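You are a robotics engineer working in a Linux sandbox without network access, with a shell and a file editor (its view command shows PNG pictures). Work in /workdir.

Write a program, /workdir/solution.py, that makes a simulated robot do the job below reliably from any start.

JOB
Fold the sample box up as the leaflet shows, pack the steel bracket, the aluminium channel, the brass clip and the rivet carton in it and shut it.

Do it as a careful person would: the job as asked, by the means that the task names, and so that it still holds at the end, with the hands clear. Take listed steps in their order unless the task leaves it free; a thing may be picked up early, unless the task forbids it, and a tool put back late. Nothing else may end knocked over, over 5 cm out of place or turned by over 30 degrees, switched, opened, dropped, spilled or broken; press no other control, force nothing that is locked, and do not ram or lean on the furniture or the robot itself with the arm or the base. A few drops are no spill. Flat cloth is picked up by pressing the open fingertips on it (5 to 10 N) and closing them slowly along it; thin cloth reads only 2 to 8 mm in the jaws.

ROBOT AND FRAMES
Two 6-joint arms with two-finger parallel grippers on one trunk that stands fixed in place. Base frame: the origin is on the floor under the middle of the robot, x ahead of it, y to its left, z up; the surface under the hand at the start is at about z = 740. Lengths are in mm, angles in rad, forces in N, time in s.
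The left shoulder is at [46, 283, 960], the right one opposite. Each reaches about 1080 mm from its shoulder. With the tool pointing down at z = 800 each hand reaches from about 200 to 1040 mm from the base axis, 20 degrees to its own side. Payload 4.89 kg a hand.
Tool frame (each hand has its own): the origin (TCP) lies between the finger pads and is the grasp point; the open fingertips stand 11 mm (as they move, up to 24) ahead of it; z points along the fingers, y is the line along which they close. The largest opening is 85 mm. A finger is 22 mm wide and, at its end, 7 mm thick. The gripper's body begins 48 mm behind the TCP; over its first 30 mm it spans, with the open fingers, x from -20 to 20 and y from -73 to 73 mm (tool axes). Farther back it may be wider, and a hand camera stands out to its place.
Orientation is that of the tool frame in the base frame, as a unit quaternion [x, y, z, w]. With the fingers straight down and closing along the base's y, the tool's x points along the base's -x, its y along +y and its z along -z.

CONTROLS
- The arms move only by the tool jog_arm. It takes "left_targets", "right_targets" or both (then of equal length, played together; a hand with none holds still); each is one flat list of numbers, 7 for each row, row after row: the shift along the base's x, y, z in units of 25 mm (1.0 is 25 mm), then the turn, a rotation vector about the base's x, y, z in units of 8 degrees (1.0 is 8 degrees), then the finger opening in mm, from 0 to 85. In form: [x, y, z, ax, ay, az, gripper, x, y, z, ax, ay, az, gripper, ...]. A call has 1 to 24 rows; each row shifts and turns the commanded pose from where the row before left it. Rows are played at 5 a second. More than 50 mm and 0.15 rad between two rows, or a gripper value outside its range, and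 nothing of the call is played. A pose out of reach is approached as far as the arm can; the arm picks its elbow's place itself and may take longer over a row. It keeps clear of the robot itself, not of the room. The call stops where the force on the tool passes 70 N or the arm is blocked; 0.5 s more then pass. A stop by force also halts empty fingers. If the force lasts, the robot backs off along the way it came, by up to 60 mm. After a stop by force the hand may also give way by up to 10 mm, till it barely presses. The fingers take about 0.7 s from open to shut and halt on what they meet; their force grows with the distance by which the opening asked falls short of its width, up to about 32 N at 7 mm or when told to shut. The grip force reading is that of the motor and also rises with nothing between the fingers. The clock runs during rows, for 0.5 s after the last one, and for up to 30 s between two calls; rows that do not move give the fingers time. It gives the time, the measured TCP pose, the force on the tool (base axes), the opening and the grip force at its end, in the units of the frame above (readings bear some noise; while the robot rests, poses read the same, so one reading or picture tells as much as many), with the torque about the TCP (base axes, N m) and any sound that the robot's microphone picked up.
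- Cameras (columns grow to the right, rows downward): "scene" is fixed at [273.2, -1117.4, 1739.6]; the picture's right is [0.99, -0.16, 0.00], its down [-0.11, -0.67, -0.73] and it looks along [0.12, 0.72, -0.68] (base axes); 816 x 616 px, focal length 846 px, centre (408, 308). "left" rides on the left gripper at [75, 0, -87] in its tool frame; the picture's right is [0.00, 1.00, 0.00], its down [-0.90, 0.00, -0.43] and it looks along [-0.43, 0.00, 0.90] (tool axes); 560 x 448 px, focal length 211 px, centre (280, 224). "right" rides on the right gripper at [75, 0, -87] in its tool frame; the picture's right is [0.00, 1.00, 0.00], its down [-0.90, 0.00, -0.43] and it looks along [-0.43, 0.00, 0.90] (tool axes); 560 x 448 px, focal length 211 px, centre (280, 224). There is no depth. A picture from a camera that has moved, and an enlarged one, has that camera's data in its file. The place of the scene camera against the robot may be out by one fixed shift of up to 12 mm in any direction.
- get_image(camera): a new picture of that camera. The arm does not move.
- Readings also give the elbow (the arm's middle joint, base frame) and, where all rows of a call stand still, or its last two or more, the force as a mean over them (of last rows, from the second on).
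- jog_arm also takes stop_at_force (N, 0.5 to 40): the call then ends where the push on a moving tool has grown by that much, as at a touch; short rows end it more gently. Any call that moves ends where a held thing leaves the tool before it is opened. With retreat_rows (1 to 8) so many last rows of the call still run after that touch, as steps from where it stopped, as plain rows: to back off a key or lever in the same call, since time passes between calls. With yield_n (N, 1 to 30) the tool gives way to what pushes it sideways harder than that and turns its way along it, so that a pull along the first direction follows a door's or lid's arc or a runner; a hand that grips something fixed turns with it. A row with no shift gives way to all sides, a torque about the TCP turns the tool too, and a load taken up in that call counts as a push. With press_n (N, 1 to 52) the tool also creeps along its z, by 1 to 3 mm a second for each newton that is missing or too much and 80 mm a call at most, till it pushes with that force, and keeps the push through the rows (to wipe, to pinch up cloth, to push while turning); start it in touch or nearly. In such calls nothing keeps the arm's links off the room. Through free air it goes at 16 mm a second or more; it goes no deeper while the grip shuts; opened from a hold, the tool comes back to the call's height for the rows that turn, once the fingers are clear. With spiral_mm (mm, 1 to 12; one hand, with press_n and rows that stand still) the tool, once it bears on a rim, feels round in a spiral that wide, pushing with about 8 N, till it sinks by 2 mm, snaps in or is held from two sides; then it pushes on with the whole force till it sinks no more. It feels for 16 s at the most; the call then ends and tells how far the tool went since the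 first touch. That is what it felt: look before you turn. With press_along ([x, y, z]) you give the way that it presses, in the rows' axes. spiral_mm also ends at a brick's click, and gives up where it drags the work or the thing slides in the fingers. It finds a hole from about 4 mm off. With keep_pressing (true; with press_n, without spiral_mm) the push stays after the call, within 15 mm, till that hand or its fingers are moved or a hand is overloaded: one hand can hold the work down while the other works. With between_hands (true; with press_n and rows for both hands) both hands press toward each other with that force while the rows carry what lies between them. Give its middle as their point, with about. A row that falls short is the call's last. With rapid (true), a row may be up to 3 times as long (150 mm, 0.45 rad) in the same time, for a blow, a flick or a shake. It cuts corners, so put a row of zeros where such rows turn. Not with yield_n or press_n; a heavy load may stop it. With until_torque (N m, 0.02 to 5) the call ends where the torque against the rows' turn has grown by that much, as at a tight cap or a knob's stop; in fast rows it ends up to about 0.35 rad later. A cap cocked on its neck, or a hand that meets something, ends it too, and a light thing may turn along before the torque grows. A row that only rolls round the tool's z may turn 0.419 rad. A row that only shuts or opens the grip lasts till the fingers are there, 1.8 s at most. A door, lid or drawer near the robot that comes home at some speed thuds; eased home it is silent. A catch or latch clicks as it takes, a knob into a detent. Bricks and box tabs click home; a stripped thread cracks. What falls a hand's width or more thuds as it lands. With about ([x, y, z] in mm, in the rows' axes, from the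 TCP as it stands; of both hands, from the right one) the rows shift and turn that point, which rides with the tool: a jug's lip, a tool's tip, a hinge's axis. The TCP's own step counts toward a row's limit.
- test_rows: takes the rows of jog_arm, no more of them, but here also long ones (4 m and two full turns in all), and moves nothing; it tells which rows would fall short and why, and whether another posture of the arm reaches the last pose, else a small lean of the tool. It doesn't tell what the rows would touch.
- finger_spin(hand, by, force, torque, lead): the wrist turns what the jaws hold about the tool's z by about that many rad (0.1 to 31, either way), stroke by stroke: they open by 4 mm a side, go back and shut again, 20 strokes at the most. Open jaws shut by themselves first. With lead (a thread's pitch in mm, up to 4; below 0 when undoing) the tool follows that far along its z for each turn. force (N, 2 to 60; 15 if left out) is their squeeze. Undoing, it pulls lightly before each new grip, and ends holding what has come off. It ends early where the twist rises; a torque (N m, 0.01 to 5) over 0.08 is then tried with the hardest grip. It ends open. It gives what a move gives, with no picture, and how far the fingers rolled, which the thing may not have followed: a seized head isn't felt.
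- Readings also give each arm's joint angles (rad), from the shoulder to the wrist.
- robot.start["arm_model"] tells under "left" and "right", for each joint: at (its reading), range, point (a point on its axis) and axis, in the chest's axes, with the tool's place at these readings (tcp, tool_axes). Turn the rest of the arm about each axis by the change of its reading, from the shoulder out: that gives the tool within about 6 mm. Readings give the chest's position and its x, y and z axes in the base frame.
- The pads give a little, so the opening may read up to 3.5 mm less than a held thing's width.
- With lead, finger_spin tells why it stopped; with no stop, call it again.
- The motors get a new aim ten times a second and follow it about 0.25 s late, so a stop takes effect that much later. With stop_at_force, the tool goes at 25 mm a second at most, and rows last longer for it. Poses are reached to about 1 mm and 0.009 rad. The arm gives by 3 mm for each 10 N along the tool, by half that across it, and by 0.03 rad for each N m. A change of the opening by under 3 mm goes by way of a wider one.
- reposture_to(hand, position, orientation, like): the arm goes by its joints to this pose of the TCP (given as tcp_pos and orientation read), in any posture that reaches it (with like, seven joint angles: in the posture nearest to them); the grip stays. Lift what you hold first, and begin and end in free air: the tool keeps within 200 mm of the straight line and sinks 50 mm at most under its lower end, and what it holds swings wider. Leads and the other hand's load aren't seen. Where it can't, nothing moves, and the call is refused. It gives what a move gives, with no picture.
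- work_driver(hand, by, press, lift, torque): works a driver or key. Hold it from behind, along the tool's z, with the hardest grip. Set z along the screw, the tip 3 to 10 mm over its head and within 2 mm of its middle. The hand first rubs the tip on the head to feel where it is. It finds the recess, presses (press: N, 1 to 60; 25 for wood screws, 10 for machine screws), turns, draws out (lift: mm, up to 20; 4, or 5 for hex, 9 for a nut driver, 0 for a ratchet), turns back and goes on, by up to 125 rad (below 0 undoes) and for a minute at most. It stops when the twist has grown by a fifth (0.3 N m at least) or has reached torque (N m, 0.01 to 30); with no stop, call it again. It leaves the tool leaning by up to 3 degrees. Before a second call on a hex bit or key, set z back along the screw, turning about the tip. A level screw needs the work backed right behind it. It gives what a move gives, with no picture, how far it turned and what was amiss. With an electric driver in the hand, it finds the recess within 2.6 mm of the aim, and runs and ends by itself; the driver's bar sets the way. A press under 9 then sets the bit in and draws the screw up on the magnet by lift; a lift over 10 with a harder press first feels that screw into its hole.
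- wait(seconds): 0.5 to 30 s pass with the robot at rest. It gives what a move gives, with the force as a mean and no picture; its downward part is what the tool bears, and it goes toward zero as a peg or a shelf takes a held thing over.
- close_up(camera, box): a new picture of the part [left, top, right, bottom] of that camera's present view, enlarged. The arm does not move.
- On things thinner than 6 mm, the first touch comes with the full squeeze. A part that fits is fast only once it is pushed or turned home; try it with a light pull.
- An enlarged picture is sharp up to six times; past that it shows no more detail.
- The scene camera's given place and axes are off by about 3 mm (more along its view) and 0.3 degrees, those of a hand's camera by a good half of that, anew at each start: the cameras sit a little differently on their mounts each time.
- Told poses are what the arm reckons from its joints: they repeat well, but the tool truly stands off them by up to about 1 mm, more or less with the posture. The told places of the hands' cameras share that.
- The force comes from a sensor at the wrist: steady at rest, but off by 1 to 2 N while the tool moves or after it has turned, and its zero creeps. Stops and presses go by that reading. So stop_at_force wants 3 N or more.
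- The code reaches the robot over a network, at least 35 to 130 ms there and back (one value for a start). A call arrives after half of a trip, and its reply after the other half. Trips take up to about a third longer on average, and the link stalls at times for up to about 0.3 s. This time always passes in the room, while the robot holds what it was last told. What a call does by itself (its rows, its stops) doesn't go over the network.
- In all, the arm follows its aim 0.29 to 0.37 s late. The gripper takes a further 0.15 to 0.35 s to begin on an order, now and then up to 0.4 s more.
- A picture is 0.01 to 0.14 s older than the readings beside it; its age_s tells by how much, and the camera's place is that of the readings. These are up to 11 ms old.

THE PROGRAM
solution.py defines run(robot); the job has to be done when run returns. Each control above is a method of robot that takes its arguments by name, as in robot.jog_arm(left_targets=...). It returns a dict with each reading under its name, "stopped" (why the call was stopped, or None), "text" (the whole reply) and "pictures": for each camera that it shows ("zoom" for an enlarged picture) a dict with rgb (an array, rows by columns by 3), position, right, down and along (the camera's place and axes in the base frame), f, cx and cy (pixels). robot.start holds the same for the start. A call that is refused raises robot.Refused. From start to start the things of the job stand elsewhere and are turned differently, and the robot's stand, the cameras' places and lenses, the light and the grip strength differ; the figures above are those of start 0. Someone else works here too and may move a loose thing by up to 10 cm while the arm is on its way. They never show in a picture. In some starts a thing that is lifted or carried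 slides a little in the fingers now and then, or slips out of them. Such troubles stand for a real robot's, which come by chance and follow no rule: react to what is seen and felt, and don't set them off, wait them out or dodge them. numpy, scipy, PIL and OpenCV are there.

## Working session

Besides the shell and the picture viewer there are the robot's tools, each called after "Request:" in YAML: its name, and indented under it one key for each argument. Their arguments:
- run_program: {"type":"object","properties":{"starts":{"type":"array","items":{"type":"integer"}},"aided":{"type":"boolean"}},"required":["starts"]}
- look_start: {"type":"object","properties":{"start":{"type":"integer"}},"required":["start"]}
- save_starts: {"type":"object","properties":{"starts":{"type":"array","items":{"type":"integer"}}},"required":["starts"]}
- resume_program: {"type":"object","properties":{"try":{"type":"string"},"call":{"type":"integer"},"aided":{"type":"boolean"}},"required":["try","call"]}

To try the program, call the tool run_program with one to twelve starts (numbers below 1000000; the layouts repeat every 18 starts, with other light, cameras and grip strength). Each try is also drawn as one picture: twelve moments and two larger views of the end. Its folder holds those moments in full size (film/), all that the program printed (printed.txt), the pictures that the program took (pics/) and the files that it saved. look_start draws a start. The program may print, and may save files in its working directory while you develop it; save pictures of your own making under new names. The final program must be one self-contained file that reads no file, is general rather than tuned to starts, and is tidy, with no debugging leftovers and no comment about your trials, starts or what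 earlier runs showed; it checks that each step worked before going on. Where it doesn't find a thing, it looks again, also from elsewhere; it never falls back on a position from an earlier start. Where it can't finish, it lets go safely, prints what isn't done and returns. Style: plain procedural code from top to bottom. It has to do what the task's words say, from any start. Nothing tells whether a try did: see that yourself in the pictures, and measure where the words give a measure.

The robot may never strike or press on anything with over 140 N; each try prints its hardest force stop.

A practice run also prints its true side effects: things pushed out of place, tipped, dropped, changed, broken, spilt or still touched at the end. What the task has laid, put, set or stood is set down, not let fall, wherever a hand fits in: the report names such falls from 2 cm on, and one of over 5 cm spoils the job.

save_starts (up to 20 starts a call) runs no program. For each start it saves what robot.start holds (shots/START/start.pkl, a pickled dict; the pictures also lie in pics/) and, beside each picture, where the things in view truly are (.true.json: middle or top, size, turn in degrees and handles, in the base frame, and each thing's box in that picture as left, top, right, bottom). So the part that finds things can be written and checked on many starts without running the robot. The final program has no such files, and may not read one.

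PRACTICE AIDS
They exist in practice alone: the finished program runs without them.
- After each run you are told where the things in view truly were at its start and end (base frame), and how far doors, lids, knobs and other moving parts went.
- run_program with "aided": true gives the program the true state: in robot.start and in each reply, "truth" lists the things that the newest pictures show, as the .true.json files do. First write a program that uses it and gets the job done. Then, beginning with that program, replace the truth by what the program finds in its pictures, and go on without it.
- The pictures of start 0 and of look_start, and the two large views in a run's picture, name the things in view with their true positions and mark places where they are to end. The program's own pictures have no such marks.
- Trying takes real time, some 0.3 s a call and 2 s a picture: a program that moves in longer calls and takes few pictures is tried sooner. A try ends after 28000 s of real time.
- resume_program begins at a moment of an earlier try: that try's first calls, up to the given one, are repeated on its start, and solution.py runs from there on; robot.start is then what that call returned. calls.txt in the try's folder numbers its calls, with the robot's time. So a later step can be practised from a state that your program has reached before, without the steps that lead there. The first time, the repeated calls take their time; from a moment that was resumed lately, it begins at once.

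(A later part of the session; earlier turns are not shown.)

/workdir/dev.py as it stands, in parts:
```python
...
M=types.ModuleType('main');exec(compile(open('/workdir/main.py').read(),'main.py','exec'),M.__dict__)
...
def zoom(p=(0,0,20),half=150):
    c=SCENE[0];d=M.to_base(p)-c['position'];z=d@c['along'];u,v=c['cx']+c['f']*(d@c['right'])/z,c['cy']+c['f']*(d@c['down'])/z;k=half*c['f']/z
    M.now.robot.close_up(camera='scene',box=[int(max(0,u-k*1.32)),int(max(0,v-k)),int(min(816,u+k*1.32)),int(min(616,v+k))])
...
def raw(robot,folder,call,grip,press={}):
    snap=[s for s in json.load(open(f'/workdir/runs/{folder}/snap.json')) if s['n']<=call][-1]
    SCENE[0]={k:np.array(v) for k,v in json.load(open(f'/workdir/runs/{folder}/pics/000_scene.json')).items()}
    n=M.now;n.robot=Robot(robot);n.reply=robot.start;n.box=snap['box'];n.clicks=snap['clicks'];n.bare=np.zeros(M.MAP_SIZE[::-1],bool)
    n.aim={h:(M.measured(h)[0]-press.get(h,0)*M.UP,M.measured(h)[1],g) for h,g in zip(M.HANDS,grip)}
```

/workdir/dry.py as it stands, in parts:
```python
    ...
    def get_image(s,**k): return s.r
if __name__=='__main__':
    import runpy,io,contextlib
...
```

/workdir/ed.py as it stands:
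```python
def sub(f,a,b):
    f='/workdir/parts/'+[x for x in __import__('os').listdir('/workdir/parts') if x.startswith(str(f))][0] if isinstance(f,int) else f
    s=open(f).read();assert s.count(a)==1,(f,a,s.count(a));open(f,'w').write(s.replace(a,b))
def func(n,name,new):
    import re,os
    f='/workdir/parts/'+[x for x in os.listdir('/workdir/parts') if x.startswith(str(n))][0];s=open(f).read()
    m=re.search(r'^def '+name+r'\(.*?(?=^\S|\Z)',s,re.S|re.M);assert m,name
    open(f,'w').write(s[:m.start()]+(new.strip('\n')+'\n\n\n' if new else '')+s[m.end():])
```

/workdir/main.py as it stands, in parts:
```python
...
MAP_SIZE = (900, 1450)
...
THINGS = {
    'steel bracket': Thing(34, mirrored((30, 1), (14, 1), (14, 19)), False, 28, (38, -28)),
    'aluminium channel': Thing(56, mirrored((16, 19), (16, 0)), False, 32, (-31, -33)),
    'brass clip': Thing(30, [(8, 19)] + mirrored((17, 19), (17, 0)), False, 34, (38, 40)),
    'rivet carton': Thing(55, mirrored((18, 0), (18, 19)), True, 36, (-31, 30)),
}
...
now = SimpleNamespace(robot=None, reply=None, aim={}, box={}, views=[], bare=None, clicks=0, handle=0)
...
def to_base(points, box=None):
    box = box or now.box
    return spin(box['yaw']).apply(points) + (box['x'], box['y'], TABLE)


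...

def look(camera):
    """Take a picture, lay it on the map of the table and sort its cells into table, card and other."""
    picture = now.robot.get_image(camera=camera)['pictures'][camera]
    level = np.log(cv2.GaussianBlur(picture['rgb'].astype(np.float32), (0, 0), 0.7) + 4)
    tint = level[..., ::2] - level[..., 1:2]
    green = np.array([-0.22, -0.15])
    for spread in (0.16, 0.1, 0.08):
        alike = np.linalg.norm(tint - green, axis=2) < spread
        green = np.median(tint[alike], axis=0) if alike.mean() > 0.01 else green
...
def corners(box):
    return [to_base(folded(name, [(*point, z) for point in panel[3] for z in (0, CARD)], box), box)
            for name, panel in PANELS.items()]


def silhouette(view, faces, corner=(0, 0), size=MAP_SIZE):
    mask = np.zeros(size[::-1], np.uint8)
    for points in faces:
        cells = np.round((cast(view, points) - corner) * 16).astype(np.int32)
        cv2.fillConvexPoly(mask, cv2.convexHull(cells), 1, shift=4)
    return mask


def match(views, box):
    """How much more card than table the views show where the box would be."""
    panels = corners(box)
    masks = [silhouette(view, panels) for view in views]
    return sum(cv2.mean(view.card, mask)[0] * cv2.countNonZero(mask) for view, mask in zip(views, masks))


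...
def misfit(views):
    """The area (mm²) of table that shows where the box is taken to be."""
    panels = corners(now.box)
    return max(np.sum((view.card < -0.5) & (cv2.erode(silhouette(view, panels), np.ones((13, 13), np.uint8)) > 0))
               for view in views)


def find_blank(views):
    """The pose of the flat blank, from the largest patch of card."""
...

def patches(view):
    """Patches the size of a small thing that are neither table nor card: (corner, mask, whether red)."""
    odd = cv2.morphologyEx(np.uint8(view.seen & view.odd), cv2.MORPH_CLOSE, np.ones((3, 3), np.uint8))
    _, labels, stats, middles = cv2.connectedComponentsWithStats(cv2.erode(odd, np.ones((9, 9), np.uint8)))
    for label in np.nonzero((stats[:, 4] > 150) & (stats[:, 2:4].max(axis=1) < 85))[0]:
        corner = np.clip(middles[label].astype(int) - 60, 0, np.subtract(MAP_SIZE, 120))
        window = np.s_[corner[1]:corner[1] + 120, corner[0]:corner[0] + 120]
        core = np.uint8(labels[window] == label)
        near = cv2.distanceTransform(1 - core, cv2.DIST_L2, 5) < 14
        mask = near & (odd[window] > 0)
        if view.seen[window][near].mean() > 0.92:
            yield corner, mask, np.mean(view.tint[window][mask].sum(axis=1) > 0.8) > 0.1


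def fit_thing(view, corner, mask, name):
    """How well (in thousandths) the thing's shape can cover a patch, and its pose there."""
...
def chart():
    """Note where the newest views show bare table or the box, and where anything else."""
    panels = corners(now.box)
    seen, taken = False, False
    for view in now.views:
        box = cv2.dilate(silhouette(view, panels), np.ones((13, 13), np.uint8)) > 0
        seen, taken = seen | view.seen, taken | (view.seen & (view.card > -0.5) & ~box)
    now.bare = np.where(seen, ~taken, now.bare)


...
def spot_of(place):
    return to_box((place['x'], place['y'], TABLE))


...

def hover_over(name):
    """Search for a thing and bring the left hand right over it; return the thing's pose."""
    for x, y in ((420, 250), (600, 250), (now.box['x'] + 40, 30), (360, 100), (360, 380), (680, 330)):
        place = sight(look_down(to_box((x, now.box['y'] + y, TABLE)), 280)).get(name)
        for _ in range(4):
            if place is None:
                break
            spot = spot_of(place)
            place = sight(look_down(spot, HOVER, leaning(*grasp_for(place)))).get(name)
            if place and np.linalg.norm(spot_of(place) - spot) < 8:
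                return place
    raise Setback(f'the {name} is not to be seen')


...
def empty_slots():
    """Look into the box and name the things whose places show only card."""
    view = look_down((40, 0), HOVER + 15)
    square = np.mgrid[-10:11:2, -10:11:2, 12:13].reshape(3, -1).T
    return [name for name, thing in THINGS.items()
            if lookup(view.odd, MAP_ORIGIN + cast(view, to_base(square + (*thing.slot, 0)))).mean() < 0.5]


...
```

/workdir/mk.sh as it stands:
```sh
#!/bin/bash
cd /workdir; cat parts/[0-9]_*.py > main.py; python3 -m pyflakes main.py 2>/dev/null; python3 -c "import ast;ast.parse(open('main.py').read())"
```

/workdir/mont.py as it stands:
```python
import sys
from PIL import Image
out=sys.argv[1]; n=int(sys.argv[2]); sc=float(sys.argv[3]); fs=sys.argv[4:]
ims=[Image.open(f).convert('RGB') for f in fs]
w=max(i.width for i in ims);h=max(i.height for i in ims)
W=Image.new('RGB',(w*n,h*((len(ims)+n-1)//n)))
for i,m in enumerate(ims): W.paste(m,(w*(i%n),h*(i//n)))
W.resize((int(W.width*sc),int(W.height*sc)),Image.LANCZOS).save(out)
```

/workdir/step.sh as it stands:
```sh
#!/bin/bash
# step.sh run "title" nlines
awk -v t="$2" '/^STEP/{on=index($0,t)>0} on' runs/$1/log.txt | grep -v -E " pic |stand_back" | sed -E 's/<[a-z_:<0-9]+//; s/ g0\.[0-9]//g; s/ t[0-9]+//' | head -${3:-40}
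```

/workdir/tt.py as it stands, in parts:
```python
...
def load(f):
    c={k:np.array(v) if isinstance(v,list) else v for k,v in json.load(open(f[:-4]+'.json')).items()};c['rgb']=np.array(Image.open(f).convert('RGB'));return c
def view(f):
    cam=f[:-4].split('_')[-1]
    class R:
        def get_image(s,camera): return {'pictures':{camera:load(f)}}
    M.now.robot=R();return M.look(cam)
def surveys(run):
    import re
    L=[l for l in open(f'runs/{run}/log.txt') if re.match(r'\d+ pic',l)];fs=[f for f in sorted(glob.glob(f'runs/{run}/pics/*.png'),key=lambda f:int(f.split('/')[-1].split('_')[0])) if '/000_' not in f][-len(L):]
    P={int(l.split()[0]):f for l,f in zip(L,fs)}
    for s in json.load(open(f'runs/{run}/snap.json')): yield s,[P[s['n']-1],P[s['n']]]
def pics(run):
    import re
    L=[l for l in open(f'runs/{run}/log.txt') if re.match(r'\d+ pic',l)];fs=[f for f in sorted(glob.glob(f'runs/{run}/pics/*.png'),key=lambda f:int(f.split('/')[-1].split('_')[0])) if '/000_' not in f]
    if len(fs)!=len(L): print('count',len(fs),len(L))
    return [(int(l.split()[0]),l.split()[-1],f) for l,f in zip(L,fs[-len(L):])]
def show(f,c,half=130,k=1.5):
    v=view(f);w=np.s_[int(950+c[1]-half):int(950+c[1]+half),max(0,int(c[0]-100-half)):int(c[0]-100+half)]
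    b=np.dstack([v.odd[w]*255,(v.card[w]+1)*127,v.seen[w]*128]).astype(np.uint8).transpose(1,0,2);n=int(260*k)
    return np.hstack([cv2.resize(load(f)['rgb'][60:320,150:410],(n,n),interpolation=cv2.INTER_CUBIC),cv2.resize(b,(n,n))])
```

Request:
resume_program:
  try: "048_start26"
  call: 305
  aided: true

```text
start 26: the program ran to its end; ended at 578 s after 14 calls; force stops 0; side effects: none; picture: runs/049_start26/film.png
truly, at the start (base frame, mm): sample box middle [442.0, -80.0, 741.0], turned 179.0 degrees; steel bracket middle [354.0, 162.0, 749.0], turned -57.0 degrees; sample box inside top [442.0, -82.0, 743.0], turned 179.0 degrees; aluminium channel middle [527.0, 266.0, 749.0], turned -173.0 degrees; brass clip middle [541.0, 198.0, 749.0], turned -150.0 degrees; rivet carton middle [327.0, 260.0, 749.0], turned -30.0 degrees; sample box left side middle [548.0, -83.0, 741.0], turned to 0.0 degrees (shut 90.0, open 0.0); sample box left front ear middle [550.0, 30.0, 741.0], turned to -0.0 degrees (shut 90.0, open 0.0); sample box left back ear middle [545.0, -193.0, 741.0], turned to 0.0 degrees (shut 90.0, open 0.0); box leaflet middle [745.0, -234.0, 873.0], turned -105.0 degrees; sample box front wall middle [445.0, 30.0, 741.0], turned to -0.0 degrees (shut 90.0, open 0.0); sample box back wall middle [439.0, -191.0, 741.0], turned to -0.0 degrees (shut 90.0, open 0.0); sample box wall top middle [445.0, 58.0, 741.0], turned to -0.0 degrees (shut 90.0, open 0.0); sample box inner wall middle [446.0, 85.0, 741.0], turned to 0.0 degrees (shut 90.0, open 0.0); sample box right side middle [336.0, -78.0, 741.0], turned to 0.0 degrees (shut 90.0, open 0.0); sample box left lid wing middle [532.0, -302.0, 741.0], turned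 to 0.0 degrees (shut 90.0, open 0.0)
truly, at the end (base frame, mm): sample box middle [455.0, -36.0, 741.0], turned 174.0 degrees; sample box inside top [455.0, -38.0, 743.0], turned 174.0 degrees; aluminium channel middle [418.0, -66.0, 752.0], turned -96.0 degrees; brass clip middle [497.0, -2.0, 752.0], turned 169.0 degrees; sample box wall top middle [463.0, 47.0, 789.0], turned to 93.3 degrees (shut 90.0, open 0.0); sample box lid flap middle [463.0, 39.0, 771.0], turned to 87.2 degrees (shut 90.0, open 0.0); sample box left front ear middle [515.0, 42.0, 765.0], turned to 89.6 degrees (shut 90.0, open 0.0); sample box front wall middle [464.0, 51.0, 766.0], turned to 89.4 degrees (shut 90.0, open 0.0); sample box inner wall middle [463.0, 43.0, 765.0], turned to 85.8 degrees (shut 90.0, open 0.0); sample box lid middle [455.0, -43.0, 790.0], turned to 92.4 degrees (shut 90.0, open 0.0); sample box left lid wing middle [530.0, -47.0, 771.0], turned to 94.0 degrees (shut 90.0, open 0.0); sample box left side middle [536.0, -44.0, 766.0], turned to 91.3 degrees (shut 90.0, open 0.0); sample box back wall middle [447.0, -123.0, 766.0], turned to 87.4 degrees (shut 90.0, open 0.0); sample box right lid wing middle [380.0, -32.0, 771.0], turned to 95.0 degrees (shut 90.0, open 0.0); sample box right side middle [375.0, -28.0, 766.0], turned to 91.5 degrees (shut 90.0, open 0.0); box leaflet middle [745.0, -234.0, 873.0], turned -105.0 degrees
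truly, parts that move: sample box left side turns from 90 (shut) to 0 (open) degrees: 0 at the start, 0 to 157.8 on the way, 91.3 at the end; sample box left front ear turns from 90 (shut) to 0 (open) degrees: -0 at the start, -68.9 to 166.5 on the way, 89.6 at the end; sample box left back ear turns from 90 (shut) to 0 (open) degrees: 0 at the start, -68.8 to 170.7 on the way, 89.5 at the end; sample box front wall turns from 90 (shut) to 0 (open) degrees: -0 at the start, -0 to 90.5 on the way, 89.4 at the end; sample box back wall turns from 90 (shut) to 0 (open) degrees: -0 at the start, -0.2 to 90.7 on the way, 87.4 at the end; sample box wall top turns from 90 (shut) to 0 (open) degrees: -0 at the start, -0 to 97.6 on the way, 93.3 at the end; sample box inner wall turns from 90 (shut) to 0 (open) degrees: 0 at the start, 0 to 110.6 on the way, 85.8 at the end; sample box right side turns from 90 (shut) to 0 (open) degrees: 0 at the start, 0 to 158.4 on the way, 91.5 at the end
```

```bash
cd /workdir && ls runs/049_start26/pics | tail -8; python3 mont.py /tmp/m.png 3 0.62 $(ls runs/049_start26/pics/*zoom.png | head -6); cat > solution.py <<'E'
import sys; sys.path.insert(0,'/workdir')
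from dev import *
def run(robot):
    raw(robot,'048_start26',305,(0,55))
    M.zoom((0,50,50),90);M.look('left')
E
```

```text
359_zoom.json
359_zoom.png
362_zoom.json
362_zoom.png
364_zoom.json
364_zoom.png
366_zoom.json
366_zoom.png
```

View /tmp/m.png

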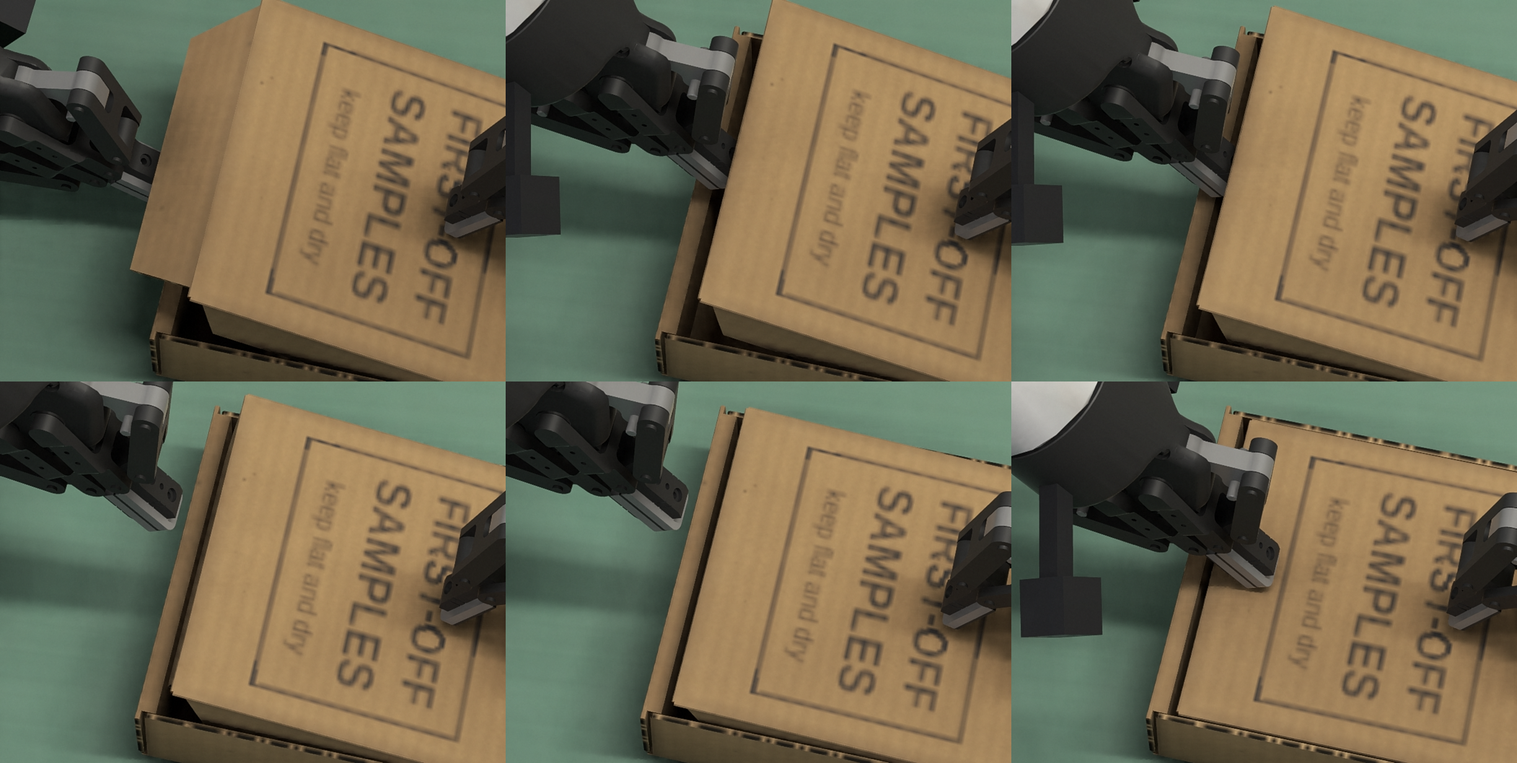

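Request:
resume_program:
  try: "048_start26"
  call: 311
  aided: true

```text
start 26: the program ran to its end; ended at 575 s after 2 calls; force stops 0; side effects: sample box back is still touched; sample box lid is still touched; picture: runs/050_start26/film.png
truly, at the start (base frame, mm): sample box middle [442.0, -80.0, 741.0], turned 179.0 degrees; steel bracket middle [354.0, 162.0, 749.0], turned -57.0 degrees; sample box inside top [442.0, -82.0, 743.0], turned 179.0 degrees; aluminium channel middle [527.0, 266.0, 749.0], turned -173.0 degrees; brass clip middle [541.0, 198.0, 749.0], turned -150.0 degrees; rivet carton middle [327.0, 260.0, 749.0], turned -30.0 degrees; sample box left side middle [548.0, -83.0, 741.0], turned to 0.0 degrees (shut 90.0, open 0.0); sample box left front ear middle [550.0, 30.0, 741.0], turned to -0.0 degrees (shut 90.0, open 0.0); sample box left back ear middle [545.0, -193.0, 741.0], turned to 0.0 degrees (shut 90.0, open 0.0); box leaflet middle [745.0, -234.0, 873.0], turned -105.0 degrees; sample box front wall middle [445.0, 30.0, 741.0], turned to -0.0 degrees (shut 90.0, open 0.0); sample box back wall middle [439.0, -191.0, 741.0], turned to -0.0 degrees (shut 90.0, open 0.0); sample box wall top middle [445.0, 58.0, 741.0], turned to -0.0 degrees (shut 90.0, open 0.0); sample box inner wall middle [446.0, 85.0, 741.0], turned to 0.0 degrees (shut 90.0, open 0.0); sample box right side middle [336.0, -78.0, 741.0], turned to 0.0 degrees (shut 90.0, open 0.0); sample box left lid wing middle [532.0, -302.0, 741.0], turned to 0.0 degrees (shut 90.0, open 0.0)
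truly, at the end (base frame, mm): sample box middle [455.0, -41.0, 741.0], turned 174.0 degrees; sample box wall top middle [464.0, 42.0, 789.0], turned to 93.3 degrees (shut 90.0, open 0.0); sample box lid flap middle [465.0, 52.0, 792.0], turned to 1.2 degrees (shut 90.0, open 0.0); sample box back wall middle [446.0, -129.0, 766.0], turned to 87.4 degrees (shut 90.0, open 0.0); sample box inner wall middle [463.0, 38.0, 765.0], turned to 85.8 degrees (shut 90.0, open 0.0); sample box front wall middle [464.0, 45.0, 766.0], turned to 89.4 degrees (shut 90.0, open 0.0); sample box right back ear middle [393.0, -118.0, 765.0], turned to 91.5 degrees (shut 90.0, open 0.0); sample box lid middle [454.0, -49.0, 791.0], turned to 91.5 degrees (shut 90.0, open 0.0); sample box right lid wing middle [380.0, -38.0, 772.0], turned to 95.3 degrees (shut 90.0, open 0.0); sample box left lid wing middle [530.0, -53.0, 772.0], turned to 94.3 degrees (shut 90.0, open 0.0); sample box right side middle [375.0, -33.0, 766.0], turned to 91.5 degrees (shut 90.0, open 0.0); sample box left side middle [536.0, -50.0, 766.0], turned to 91.3 degrees (shut 90.0, open 0.0); box leaflet middle [745.0, -234.0, 873.0], turned -105.0 degrees
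truly, parts that move: sample box left side turns from 90 (shut) to 0 (open) degrees: 0 at the start, 0 to 91.3 on the way, 91.3 at the end; sample box left front ear turns from 90 (shut) to 0 (open) degrees: -0 at the start, -0 to -0 on the way, -0 at the end; sample box left back ear turns from 90 (shut) to 0 (open) degrees: 0 at the start, 0 to 94 on the way, 91.4 at the end; sample box front wall turns from 90 (shut) to 0 (open) degrees: -0 at the start, -0 to 89.5 on the way, 89.4 at the end; sample box back wall turns from 90 (shut) to 0 (open) degrees: -0 at the start, -0 to 90.6 on the way, 87.4 at the end; sample box wall top turns from 90 (shut) to 0 (open) degrees: -0 at the start, -0 to 93.3 on the way, 93.3 at the end; sample box inner wall turns from 90 (shut) to 0 (open) degrees: 0 at the start, 0 to 85.8 on the way, 85.8 at the end; sample box right side turns from 90 (shut) to 0 (open) degrees: 0 at the start, 0 to 91.5 on the way, 91.5 at the end
```

```bash
cd /workdir && cat > t_see.py <<'E'
import main as M,json,sys,numpy as np,glob
from tt import *
run,name=sys.argv[1:3];L=open(f'runs/{run}/log.txt').read()
import re
n0=int(re.search(r'STEP (\d+) pack the \w* ?'+name,L).group(1));k=0
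for a in pics(run):
    if a[0]>n0 and 'hover_over' in a[1] and k<int(sys.argv[3]):
        k+=1;v=view(a[2]);o=[]
        for corner,mask,red in M.patches(v):
            fits=[(round(M.fit_thing(v,corner,mask,n)[0]),n[:3]) for n,t in M.THINGS.items() if t.red==red];o.append(f'{corner+60+M.MAP_ORIGIN}'+' '.join(f'{n}{s}' for s,n in fits))
        print(a[0],a[2][-12:],np.round(v.eye+(100,-950,0)),' | '.join(o))
E
python3 t_see.py 048_start19 channel 8; python3 t_see.py 048_start23 clip 8;  python3 t_see.py 048_start29 clip 8; ./step.sh 048_start29 "near wing" 50 | cut -c1-150
```

```text
286 328_left.png [347. -64. 391.] [ 457 -324]ste933 alu849 bra693 | [318  34]riv863 | [393 150]ste827 alu885 bra642
288 330_left.png [350. 212. 221.] [389 140]ste922 alu903 bra629
290 333_left.png [527. -63. 392.] [ 450 -325]ste934 alu813 bra659 | [386 146]ste906 alu925 bra755 | [547 150]ste618 alu632 bra880
292 335_left.png [349. 211. 221.] [160  14]ste667 alu696 bra656 | [389 140]ste925 alu906 bra625
294 337_left.png [165. -55. 222.] [330  36]riv947 | [414 163]ste549 alu559 bra628
296 339_left.png [ 377. -283.  391.] [ 457 -318]ste898 alu841 bra509 | [316  42]riv751 | [394 156]ste786 alu816 bra745 | [551 158]ste652 alu702 bra840
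298 341_left.png [352. 218. 221.] [389 140]ste926 alu906 bra629
300 343_left.png [ 287. -214.  392.] [ 461 -320]ste915 alu815 bra590 | [321  40]riv808 | [397 156]ste745 alu805 bra669
250 291_left.png [345.  75. 391.] [624  14]riv934 | [487  55]ste618 alu643 bra904
252 294_left.png [449. 124. 222.] 
254 296_left.png [525.  75. 392.] [ 546 -218]ste948 alu873 bra749 | [ 472 -226]ste655 alu739 bra617 | [621  14]riv933
256 298_left.png [ 476. -145.  391.] [ 547 -217]ste954 alu870 bra571 | [ 473 -214]ste877 alu952 bra553 | [622  20]riv917
258 300_left.png [285. -75. 391.] [ 552 -219]ste904 alu739 bra596 | [ 473 -217]ste818 alu870 bra738 | [625  17]riv932 | [488  56]ste690 alu760 bra940
260 302_left.png [443. 117. 221.] [496  56]ste326 alu357 bra531
262 304_left.png [285. 205. 391.] [486  55]ste568 alu589 bra879
264 306_left.png [439. 116. 222.] [495  56]ste331 alu362 bra536
287 328_left.png [346. 158. 391.] [ 421 -135]ste660 alu734 bra633 | [ 495 -111]ste934 alu850 bra733 | [337 190]ste534 alu580 bra874 | [423 229]riv945
289 330_left.png [294. 248. 222.] [172  59]ste468 alu465 bra471 | [429 225]riv889
291 333_left.png [526. 159. 391.] [ 489 -111]ste946 alu852 bra696 | [416 229]riv876
293 335_left.png [416. -62. 392.] [ 420 -122]ste892 alu937 bra540 | [ 493 -108]ste921 alu861 bra534 | [337 193]ste574 alu611 bra908 | [420 236]riv904
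295 337_left.png [291. 247. 222.] [172  59]ste400 alu402 bra394 | [428 226]riv885
297 339_left.png [286.   8. 391.] [ 606 -282]ste358 alu349 bra378 | [ 422 -126]ste814 alu850 bra646 | [ 498 -108]ste925 alu801 bra608 | [339 193]ste596 alu632 bra914 | [424 234]riv950
299 341_left.png [290. 246. 222.] [429 226]riv881
301 343_left.png [286. 288. 392.] [ 423 -143]ste592 alu642 bra631 | [ 498 -116]ste916 alu766 bra767 | [337 186]ste458 alu499 bra829 | [425 225]riv856
STEP 185 fold in the near wing
PLAN (442.2,-77.3,6.0)
186 grip_flap:707 r(48.5,-311.1,148.7) e(0.6,-1.7,-0.5) F(-1.7,1.3,0.1) g46.0
   T  back wall=10;
189 grip_flap:709 r(48.1,-340.6,84.9) e(0.1,-1.0,-0.8) F(-1.7,2.9,1.7) g46.0
190 grip_flap:710 r(47.5,-306.3,63.5) e(-0.5,-0.6,0.1) F(-2.4,2.1,1.5) g6.4
191 grip_flap:711 r(48.0,-307.3,64.4) e(0.0,-0.4,-0.5) F(-2.8,2.5,1.9) g2.9
192 slide_box:492 r(47.4,-306.3,66.5) e(-0.6,0.0,-0.3) F(-2.3,2.4,1.3) g3.3
193 release_flap:720 r(48.4,-331.6,98.0) e(0.4,-0.5,-0.2) F(-3.0,2.4,0.9) g24.0
194 release_flap:721 r(47.8,-331.7,219.8) e(-0.2,-0.6,-0.2) F(-2.1,2.0,1.4) g24.0
SURVEY 197 box(445,-81,5.5) err(-2.4,1.2,-0.4) tilt0 far front ear:95/90 far back ear:100/96 near front ear:95/90 inner wall:90/86 lid:-4/6 back wall:
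198 pin:535 l(42.2,-217.8,162.7) e(0.1,0.0,-0.0) F(-0.3,0.5,-0.1) r(-133.5,-228.4,162.4) e(0.0,-0.6,-0.3) F(-0.1,0.2,-0.3)
201 pin:538 l(42.6,-221.5,5.9) e(0.5,0.5,0.9) F(-1.2,1.8,2.7)
202 pin:539 r(-133.5,-227.9,7.3) e(-0.0,0.0,0.3) F(-0.2,0.1,-0.3)
203 pry:556 r(-133.5,-228.3,-0.2) e(0.0,-0.4,3.8) F(-28.0,6.3,84.7)
204 pry:559 l(42.8,-221.6,6.9) e(0.7,0.5,17.8) F(-0.1,0.9,-0.1) r(-133.0,-228.5,-0.2) e(-2.6,-0.5,-1.0) F(-2.5,1.5,13.4)
   ! stopped in row 1 (right hand): the force on the tool passed its limit at 70 N (the readings are from after the stop); the commanded pose is now t
SAY Setback while trying to fold in the near wing: stopped in row 1 (right hand): the force on the tool passed its limit at 70 N (the readings are fro
SURVEY 207 box(445,-81,5.5) err(-2.4,1.2,-0.4) tilt0 far front ear:95/90 far back ear:100/96 near front ear:95/90 inner wall:90/86 lid:-4/6 back wall:
208 pin:535 l(41.2,-218.0,162.8) e(-0.8,-0.2,0.1) F(-0.5,-0.1,-0.5) r(-133.8,-227.8,162.4) e(-0.1,0.3,-0.3) F(0.1,0.3,0.4)
211 pin:538 l(41.7,-221.7,6.4) e(-0.4,0.3,1.3) F(-1.1,0.7,2.5)
212 pin:539 r(-134.0,-227.6,7.5) e(-0.4,0.5,0.5) F(0.3,-0.3,0.0)
213 pry:556 r(-133.3,-227.4,0.0) e(0.3,0.6,4.0) F(0.9,1.3,0.6)
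214 pry:559 l(41.6,-221.3,4.8) e(-0.5,1.0,15.6) F(-8.2,9.8,31.0) r(-131.3,-227.8,1.2) e(-0.9,0.2,0.2) F(0.1,1.0,0.0)
215 pry:566 r(-124.2,-228.0,2.0) e(-2.7,0.0,0.5) F(-5.2,-0.2,0.6)
216 pry:573 r(-123.3,-228.1,1.7) e(-6.5,-0.1,0.9) F(-16.8,-0.3,5.9)
217 pry:581 r(-124.7,-228.1,0.1) e(-1.1,-0.1,1.6) F(-1.5,2.0,5.4)
218 pry:582 r(-123.4,-228.1,0.0) e(-6.9,-0.1,0.2) F(-0.2,1.1,0.7)
   ! stopped in row 3 (right hand): the force on the tool passed its limit at 70 N (the readings are from after the stop); the commanded pose is now t
SAY Setback while trying to fold in the near wing: stopped in row 3 (right hand): the force on the tool passed its limit at 70 N (the readings are fro
SURVEY 221 box(446,-81,5.5) err(-1.9,1.2,-0.4) tilt0 far front ear:95/90 far back ear:100/96 near front ear:95/90 inner wall:90/86 lid:-4/6 back wall:
222 pin:535 l(41.9,-218.0,161.0) e(-0.1,-0.4,-1.6) F(-0.5,0.7,-0.9) r(-133.3,-228.6,163.0) e(0.2,-0.6,0.3) F(-0.1,0.2,-0.2)
225 pin:538 l(42.2,-221.5,5.6) e(0.1,0.4,0.6) F(-1.6,2.2,4.9)
226 pin:539 r(-132.7,-228.4,7.0) e(0.8,-0.4,0.0) F(0.6,-0.8,-0.1)
227 pry:556 r(-132.2,-228.1,-0.2) e(1.3,-0.1,3.8) F(-0.4,1.4,0.6)
228 pry:559 l(42.2,-221.1,4.8) e(0.1,1.1,15.6) F(-8.8,10.1,31.4) r(-131.4,-227.8,1.1) e(-0.9,0.2,0.3) F(-0.8,0.7,-0.3)
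229 pry:566 r(-124.5,-228.0,1.6) e(-2.9,0.1,0.3) F(-5.5,1.0,2.6)
230 pry:573 r(-123.2,-228.0,1.6) e(-6.3,0.0,0.8) F(-16.9,0.5,5.9)
231 pry:581 r(-123.8,-227.4,-0.1) e(-0.4,0.6,1.6) F(0.2,2.4,5.0)
232 pry:582 r(-123.2,-227.7,0.1) e(-6.4,0.3,0.3) F(-15.5,1.0,3.8)
233 pry:583 r(-115.7,-227.8,23.0) e(-4.9,0.2,-0.8) F(-12.1,0.1,0.8)
234 push_up:594 r(-128.6,-228.2,3.4) e(-1.0,-0.1,0.9) F(0.2,0.8,0.4)
235 push_up:595 r(-85.3,-228.3,29.7) e(-1.8,-0.2,0.8) F(-4.5,1.4,1.1)
236 crease:604 r(-55.7,-228.3,8.0) e(-0.0,-0.3,2.1) F(0.8,0.3,4.2)
237 crease:605 l(44.1,-222.1,4.6) e(1.9,0.3,15.4) F(-2.5,5.0,29.8) r(-55.6,-228.3,7.8) e(0.1,-0.3,1.9) F(0.8,0.5,4.0)
238 crease:606 r(-95.4,-228.0,28.4) e(-0.8,0.1,1.2) F(0.3,0.4,-0.2)
239 crease:607 r(-94.8,-228.7,80.3) e(-0.2,-0.6,0.3) F(-0.7,1.0,-1.0)
   T  near wing=95;
SURVEY 242 box(449,-82,5.5) err(-1.9,0.7,-0.4) tilt0 far front ear:95/90 far back ear:100/96 near front ear:95/90 inner wall:90/86 lid:-4/6 back wall:
```

```bash
cd /workdir && python3 - <<'E'
import glob,re
n=0
for f in sorted(glob.glob('runs/0*/log.txt')):
    for l in open(f):
        if 'pry' in l:
            n+=1
            for m in re.finditer(r'([lr])\(([^)]*)\) e\([^)]*\) F\(([^)]*)\)',l):
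                F=list(map(float,m.group(3).split(',')))
                if abs(F[2])>45: print(f,l[:60],m.group(0))
        if 'limit' in l and '!' in l: print(f,prev[:120],l[:100])
        prev=l
print(n)
E
python3 - <<'E'
from tt import *
a=[show('runs/048_start19/pics/330_left.png',(389,143),100,1.3),show('runs/048_start23/pics/294_left.png',(485,53),100,1.3),show('runs/048_start29/pics/330_left.png',(338,188),100,1.3),show('runs/048_start23/pics/296_left.png',(485,53),100,1.3)]
Image.fromarray(np.vstack([np.hstack(a[:2]),np.hstack(a[2:])])).save('/tmp/m.png')
E
```

```text
runs/047_start20/log.txt 78 t132 pry:580<fold_side:611 r(-138.2,0.8,0.0) e(0.2,0.8,1.5) F(0.8,0.8,0.0) g0.0
    ! stopped in row 4 (right hand): the force on the tool passed its limit at 70 N (the readings are
runs/048_start29/log.txt 203 t370 pry:556<fold_wing:744 r(-133.5,-228.3,-0.2) e(0.0,- r(-133.5,-228.3,-0.2) e(0.0,-0.4,3.8) F(-28.0,6.3,84.7)
runs/048_start29/log.txt 204 t370 pry:559<fold_wing:744 l(42.8,-221.6,6.9) e(0.7,0.5,17.8) F(-0.1,0.9,-0.1) g0.0 r(-133.0,-228.5,-0.2) e(-2.6,-0.    ! stopped in row 1 (right hand): the force on the tool passed its limit at 70 N (the readings are
runs/048_start29/log.txt 218 t390 pry:582<fold_wing:744 r(-123.4,-228.1,0.0) e(-6.9,-0.1,0.2) F(-0.2,1.1,0.7) g0.0
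    ! stopped in row 3 (right hand): the force on the tool passed its limit at 70 N (the readings are
1257
```

View /tmp/m.png

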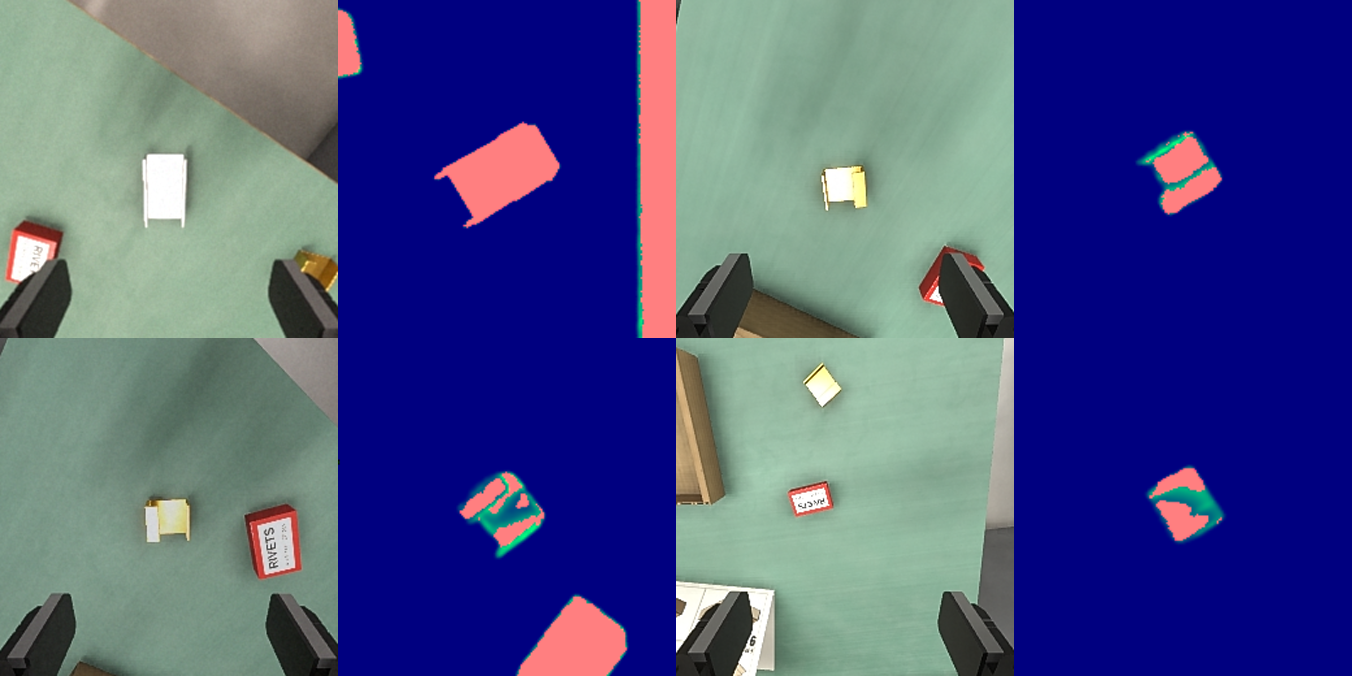

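```bash
cd /workdir && cat > t_id.py <<'E'
import main as M,json,sys,numpy as np,glob,pickle,os
from tt import *
from multiprocessing import Pool
cv2.setNumThreads(1)
def truth(n): return {t['name']:t for f in glob.glob(f'shots/{n%18}/pics/*.true.json') for t in (lambda j:j if isinstance(j,list) else j.get('things',j.get('truth')))(json.load(open(f)))}
J=[]
for n in range(36):
    b=truth(n)['sample box']
    J+=[(f,n,{**dict.fromkeys(M.PANELS,0),'x':b['centre'][0],'y':b['centre'][1],'yaw':b['yaw']%360-180}) for f in glob.glob(f'shots/{n}/pics/*left.png')]
for d in sorted(glob.glob('runs/04[2-8]*')+glob.glob('runs/0[5-9]*')):
    try: S=json.load(open(d+'/snap.json'));P=[p for p in pics(d[5:]) if 'hover_over' in p[1]][:14]
    except Exception: continue
    J+=[(p[2],int(d.split('start')[1]),([S[0]]+[s for s in S if s['n']<p[0]])[-1]['box']) for p in P]
def job(j):
    f,n,M.now.box=j;T=truth(n);v=view(f);o=[]
    for corner,mask,red in M.patches(v):
        fits={k:M.fit_thing(v,corner,mask,k) for k,t in M.THINGS.items() if t.red==red};p=max(fits.values(),key=lambda x:x[0])[1]
        k=min(M.THINGS,key=lambda k:np.hypot(*(np.array(T[k]['centre'][:2])-(p['x'],p['y']))));e=np.hypot(*(np.array(T[k]['centre'][:2])-(p['x'],p['y'])))
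        w=np.s_[corner[1]:corner[1]+120,corner[0]:corner[0]+120];L=v.light[w];g=v.card[w]<-0.9
        if e>20 and np.abs(M.spot_of(p)).max()<70: continue
        o.append(dict(f=f,k=k if e<20 else 'none',s={a[:3]:b[0] for a,b in fits.items()},e=e,h=v.eye[2],light=np.median(L[mask])-np.median(L[g]) if g.any() else 0,p=p,
          dy=(fits[k][1]['yaw']-T[k]['yaw']+(90 if 'carton' in k else 0))%180-90 if k in fits else 99,off=np.hypot(p['x']-100-v.eye[0],p['y']+950-v.eye[1])/v.eye[2]))
    return o
if __name__=='__main__':
    R=sum(Pool(os.cpu_count()).map(job,J),[]);pickle.dump(R,open('/tmp/id.pkl','wb'));print(len(J),len(R))
    for k in [*M.THINGS,'none']:
        for close in (0,1):
            r=[x for x in R if x['k']==k and (x['h']<250)==close and (k=='none' or x['s'].get(k[:3],0)>700)]
            if not r: continue
            q=lambda v:np.round(np.percentile(v,[0,5,50,95,100]),2)
            if k=='none': print(k,close,len(r),q([max(x['s'].values()) for x in r]));continue
            print(k,close,len(r),'own',q([x['s'][k[:3]] for x in r]).round(),'lead',q([x['s'][k[:3]]-max([0]+[v for a,v in x['s'].items() if a!=k[:3]]) for x in r]).round(),'light',q([x['light'] for x in r]),'yaw',q([abs(x['dy']) for x in r])[2:].round())
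E
nproc; time python3 t_id.py
```

```text
2
count 23 22
count 7 6
count 21 20
173 340
steel bracket 0 30 own [888. 906. 946. 964. 968.] lead [ 40.  50.  86. 126. 159.] light [-0.13 -0.03  0.26  0.6   0.62] yaw [ 1.  6. 13.]
steel bracket 1 13 own [929. 932. 949. 956. 958.] lead [103. 105. 124. 167. 177.] light [-0.11 -0.06  0.11  0.44  0.54] yaw [ 1.  9. 14.]
aluminium channel 0 52 own [745. 811. 900. 957. 966.] lead [-12.  13.  63.  96. 100.] light [0.19 0.21 0.35 0.59 0.71] yaw [1. 3. 3.]
aluminium channel 1 20 own [903. 906. 938. 958. 962.] lead [-20. -19.  30.  82. 101.] light [0.08 0.32 0.43 0.76 0.83] yaw [0. 2. 2.]
brass clip 0 67 own [739. 832. 902. 933. 940.] lead [139. 164. 265. 329. 348.] light [-0.49 -0.45 -0.04  0.15  0.43] yaw [1. 4. 5.]
brass clip 1 22 own [715. 730. 905. 945. 948.] lead [ 72. 137. 304. 375. 387.] light [-0.72 -0.71  0.11  0.43  0.73] yaw [ 1.  6. 85.]
rivet carton 0 80 own [751. 797. 893. 943. 954.] lead [751. 797. 893. 943. 954.] light [-0.04 -0.04  0.21  0.4   0.6 ] yaw [1. 3. 5.]
rivet carton 1 32 own [744. 788. 895. 972. 976.] lead [744. 788. 895. 972. 976.] light [-0.22 -0.18  0.14  0.42  0.49] yaw [0. 2. 3.]
none 0 4 [378.07 421.04 787.58 922.62 924.74]
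none 1 5 [402.15 416.   696.2  946.11 955.89]
real	0m33.844s
user	1m3.122s
sys	0m0.791s
```

```bash
cd /workdir && cat > e1.py <<'E'
from ed import *
func(3,'patches','''
def patches(view):
    """Patches the size of a small thing that are neither table nor box: (corner, mask, whether red)."""
    foreign = view.seen & (view.odd | (view.card > -0.8) & ~box_cells(view, 10))
    foreign = cv2.morphologyEx(np.uint8(foreign), cv2.MORPH_CLOSE, square(3))
    _, labels, stats, middles = cv2.connectedComponentsWithStats(cv2.erode(foreign, square(9)))
    for label in np.nonzero((stats[:, 4] > 150) & (stats[:, 2:4].max(axis=1) < 85))[0]:
        corner = np.clip(middles[label].astype(int) - 60, 0, np.subtract(MAP_SIZE, 120))
        window = np.s_[corner[1]:corner[1] + 120, corner[0]:corner[0] + 120]
        near = cv2.distanceTransform(np.uint8(labels[window] != label), cv2.DIST_L2, 5) < 14
        mask = near & (foreign[window] > 0)
        if view.seen[window][near].mean() > 0.92:
            yield corner, mask, np.mean(view.tint[window][mask].sum(axis=1) > 0.8) > 0.1
''')
sub(3,"def match(views, box):",'''def box_cells(view, margin):
    return cv2.dilate(silhouette(view, corners(now.box)), square(2 * margin + 1)) > 0


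def match(views, box):''')
sub(3,"def look(camera):",'''def square(size):
    return np.ones((size, size), np.uint8)


def look(camera):''')
sub(4,"""    panels = corners(now.box)
    seen, taken = False, False
    for view in now.views:
        box = cv2.dilate(silhouette(view, panels), np.ones((13, 13), np.uint8)) > 0
        seen, taken = seen | view.seen, taken | (view.seen & (view.card > -0.5) & ~box)
""","""    seen, taken = False, False
    for view in now.views:
        seen, taken = seen | view.seen, taken | (view.seen & (view.card > -0.5) & ~box_cells(view, 6))
""")
sub(6,"    square = np.mgrid","    grid = np.mgrid");sub(6,"to_base(square +","to_base(grid +")
import re,glob
for f in glob.glob('parts/*.py'):
    s=open(f).read();open(f,'w').write(re.sub(r'np\.ones\(\((\d+), \1\), np\.uint8\)',r'square(\1)',s))
E
python3 e1.py; ./mk.sh; python3 t_id.py | grep -v count | sed 's/light.*yaw/yaw/'; sed -i "s/Thing(56, mirrored((16, 19), (16, 0))/Thing(57, mirrored((15.5, 19), (17, 19), (17, 0))/" main.py;  python3 t_id.py | grep -E "steel|alum" | sed 's/light.*yaw/yaw/'; grep -h -A12 '"name": "\(alum\|steel\)' shots/0/pics/*scene.true.json | tr -d ' \n' | cut -c1-400
```

```text
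173 348
steel bracket 0 30 own [855. 880. 930. 960. 964.] lead [ 46.  53.  83. 133. 155.] yaw [ 1.  6. 15.]
steel bracket 1 13 own [923. 924. 945. 951. 952.] lead [107. 108. 122. 170. 184.] yaw [ 0.  9. 12.]
aluminium channel 0 52 own [774. 834. 904. 952. 963.] lead [-49. -28.  64. 109. 118.] yaw [1. 3. 4.]
aluminium channel 1 21 own [701. 874. 908. 958. 959.] lead [-51. -44.   1.  86. 102.] yaw [0. 2. 5.]
brass clip 0 76 own [703. 763. 843. 907. 929.] lead [-24.  18. 126. 204. 246.] yaw [ 4. 17. 28.]
brass clip 1 34 own [791. 796. 864. 929. 944.] lead [ 80. 123. 205. 288. 290.] yaw [ 1.  5. 21.]
rivet carton 0 77 own [705. 707. 804. 855. 895.] lead [705. 707. 804. 855. 895.] yaw [ 5. 11. 11.]
rivet carton 1 31 own [728. 761. 849. 931. 939.] lead [728. 761. 849. 931. 939.] yaw [1. 5. 5.]
none 0 2 [794.72 800.25 849.95 899.66 905.19]
none 1 2 [834.34 839.96 890.59 941.21 946.84]
steel bracket 0 30 own [855. 880. 930. 960. 964.] lead [ -5.  15.  65. 148. 163.] yaw [ 1.  6. 15.]
steel bracket 1 13 own [923. 924. 945. 951. 952.] lead [ 98.  98. 117. 176. 197.] yaw [ 0.  9. 12.]
aluminium channel 0 52 own [733. 800. 880. 948. 956.] lead [-8. -1. 31. 73. 83.] yaw [1. 4. 5.]
aluminium channel 1 20 own [899. 905. 929. 944. 965.] lead [-7.  0. 16. 36. 55.] yaw [0. 2. 2.]
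{"time_s":0.0,"things":[{"name":"samplebox","centre":[460.0,-190.0,741.0],"size":[163.0,173.0,3.0],"yaw":-178.0,"tilt":0,"foot_top_z":[740.0,743.0],"box":[364,317,488,409]},{"name":"steelbracket","centre":[378.0,75.0,749.0],"size":[60.0,34.0,19.0],"yaw":72.0,"tilt":0,"foot_top_z":[740.0,759.0],"box":[341,248,365,273]},{"name":"sampleboxinside","top":[460.0,-191.0,743.0],"size":[136.0,136.0],"yaw":
```

```bash
cd /workdir && for v in "view.odd | (cv2.erode(np.uint8(view.card > -0.8), square(7)) > 0) \& ~box_cells(view, 10)" "cv2.erode(np.uint8(view.odd | (view.card > -0.5) \& ~box_cells(view, 10)), square(3)) > 0"; do ./mk.sh; sed -i "s/view.odd | (view.card > -0.8) & ~box_cells(view, 10)/$v/" main.py;  python3 t_id.py | grep -v count | sed 's/light.*yaw/yaw/'; done; ./mk.sh
```

```text
173 349
steel bracket 0 30 own [888. 906. 946. 964. 968.] lead [ 40.  50.  86. 126. 159.] yaw [ 1.  6. 13.]
steel bracket 1 13 own [929. 932. 949. 956. 958.] lead [103. 105. 124. 167. 177.] yaw [ 1.  9. 14.]
aluminium channel 0 52 own [745. 811. 900. 957. 966.] lead [-12.  13.  63.  96. 100.] yaw [1. 3. 3.]
aluminium channel 1 20 own [903. 906. 938. 958. 962.] lead [-20. -19.  30.  82. 101.] yaw [0. 2. 2.]
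brass clip 0 76 own [840. 855. 905. 934. 940.] lead [142. 169. 274. 347. 353.] yaw [1. 5. 8.]
brass clip 1 34 own [833. 848. 901. 943. 948.] lead [ 73. 194. 320. 373. 387.] yaw [1. 5. 7.]
rivet carton 0 79 own [751. 795. 887. 943. 954.] lead [751. 795. 887. 943. 954.] yaw [1. 3. 5.]
rivet carton 1 33 own [737. 768. 894. 972. 976.] lead [737. 768. 894. 972. 976.] yaw [0. 2. 3.]
none 0 2 [910.64 911.34 917.69 924.03 924.74]
none 1 2 [907.   909.45 931.45 953.44 955.89]
173 354
steel bracket 0 30 own [815. 824. 890. 958. 959.] lead [-50. -32.  39. 105. 118.] yaw [ 1.  5. 12.]
steel bracket 1 13 own [824. 832. 880. 925. 927.] lead [ 56.  63.  79. 129. 133.] yaw [ 1.  8. 12.]
aluminium channel 0 51 own [707. 744. 824. 945. 950.] lead [-50.  -4.  42.  82.  83.] yaw [2. 6. 7.]
aluminium channel 1 20 own [840. 847. 916. 951. 958.] lead [37. 37. 67. 76. 82.] yaw [1. 1. 1.]
brass clip 0 76 own [842. 848. 905. 957. 964.] lead [149. 197. 282. 384. 398.] yaw [1. 6. 9.]
brass clip 1 34 own [855. 858. 907. 932. 936.] lead [ 81. 193. 336. 371. 388.] yaw [2. 3. 4.]
rivet carton 0 79 own [756. 777. 909. 953. 974.] lead [756. 777. 909. 953. 974.] yaw [1. 3. 7.]
rivet carton 1 32 own [734. 792. 912. 970. 976.] lead [734. 792. 912. 970. 976.] yaw [0. 2. 3.]
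none 0 4 [459.2  469.14 704.38 898.17 900.79]
none 1 6 [363.09 375.45 521.22 915.93 925.04]
```

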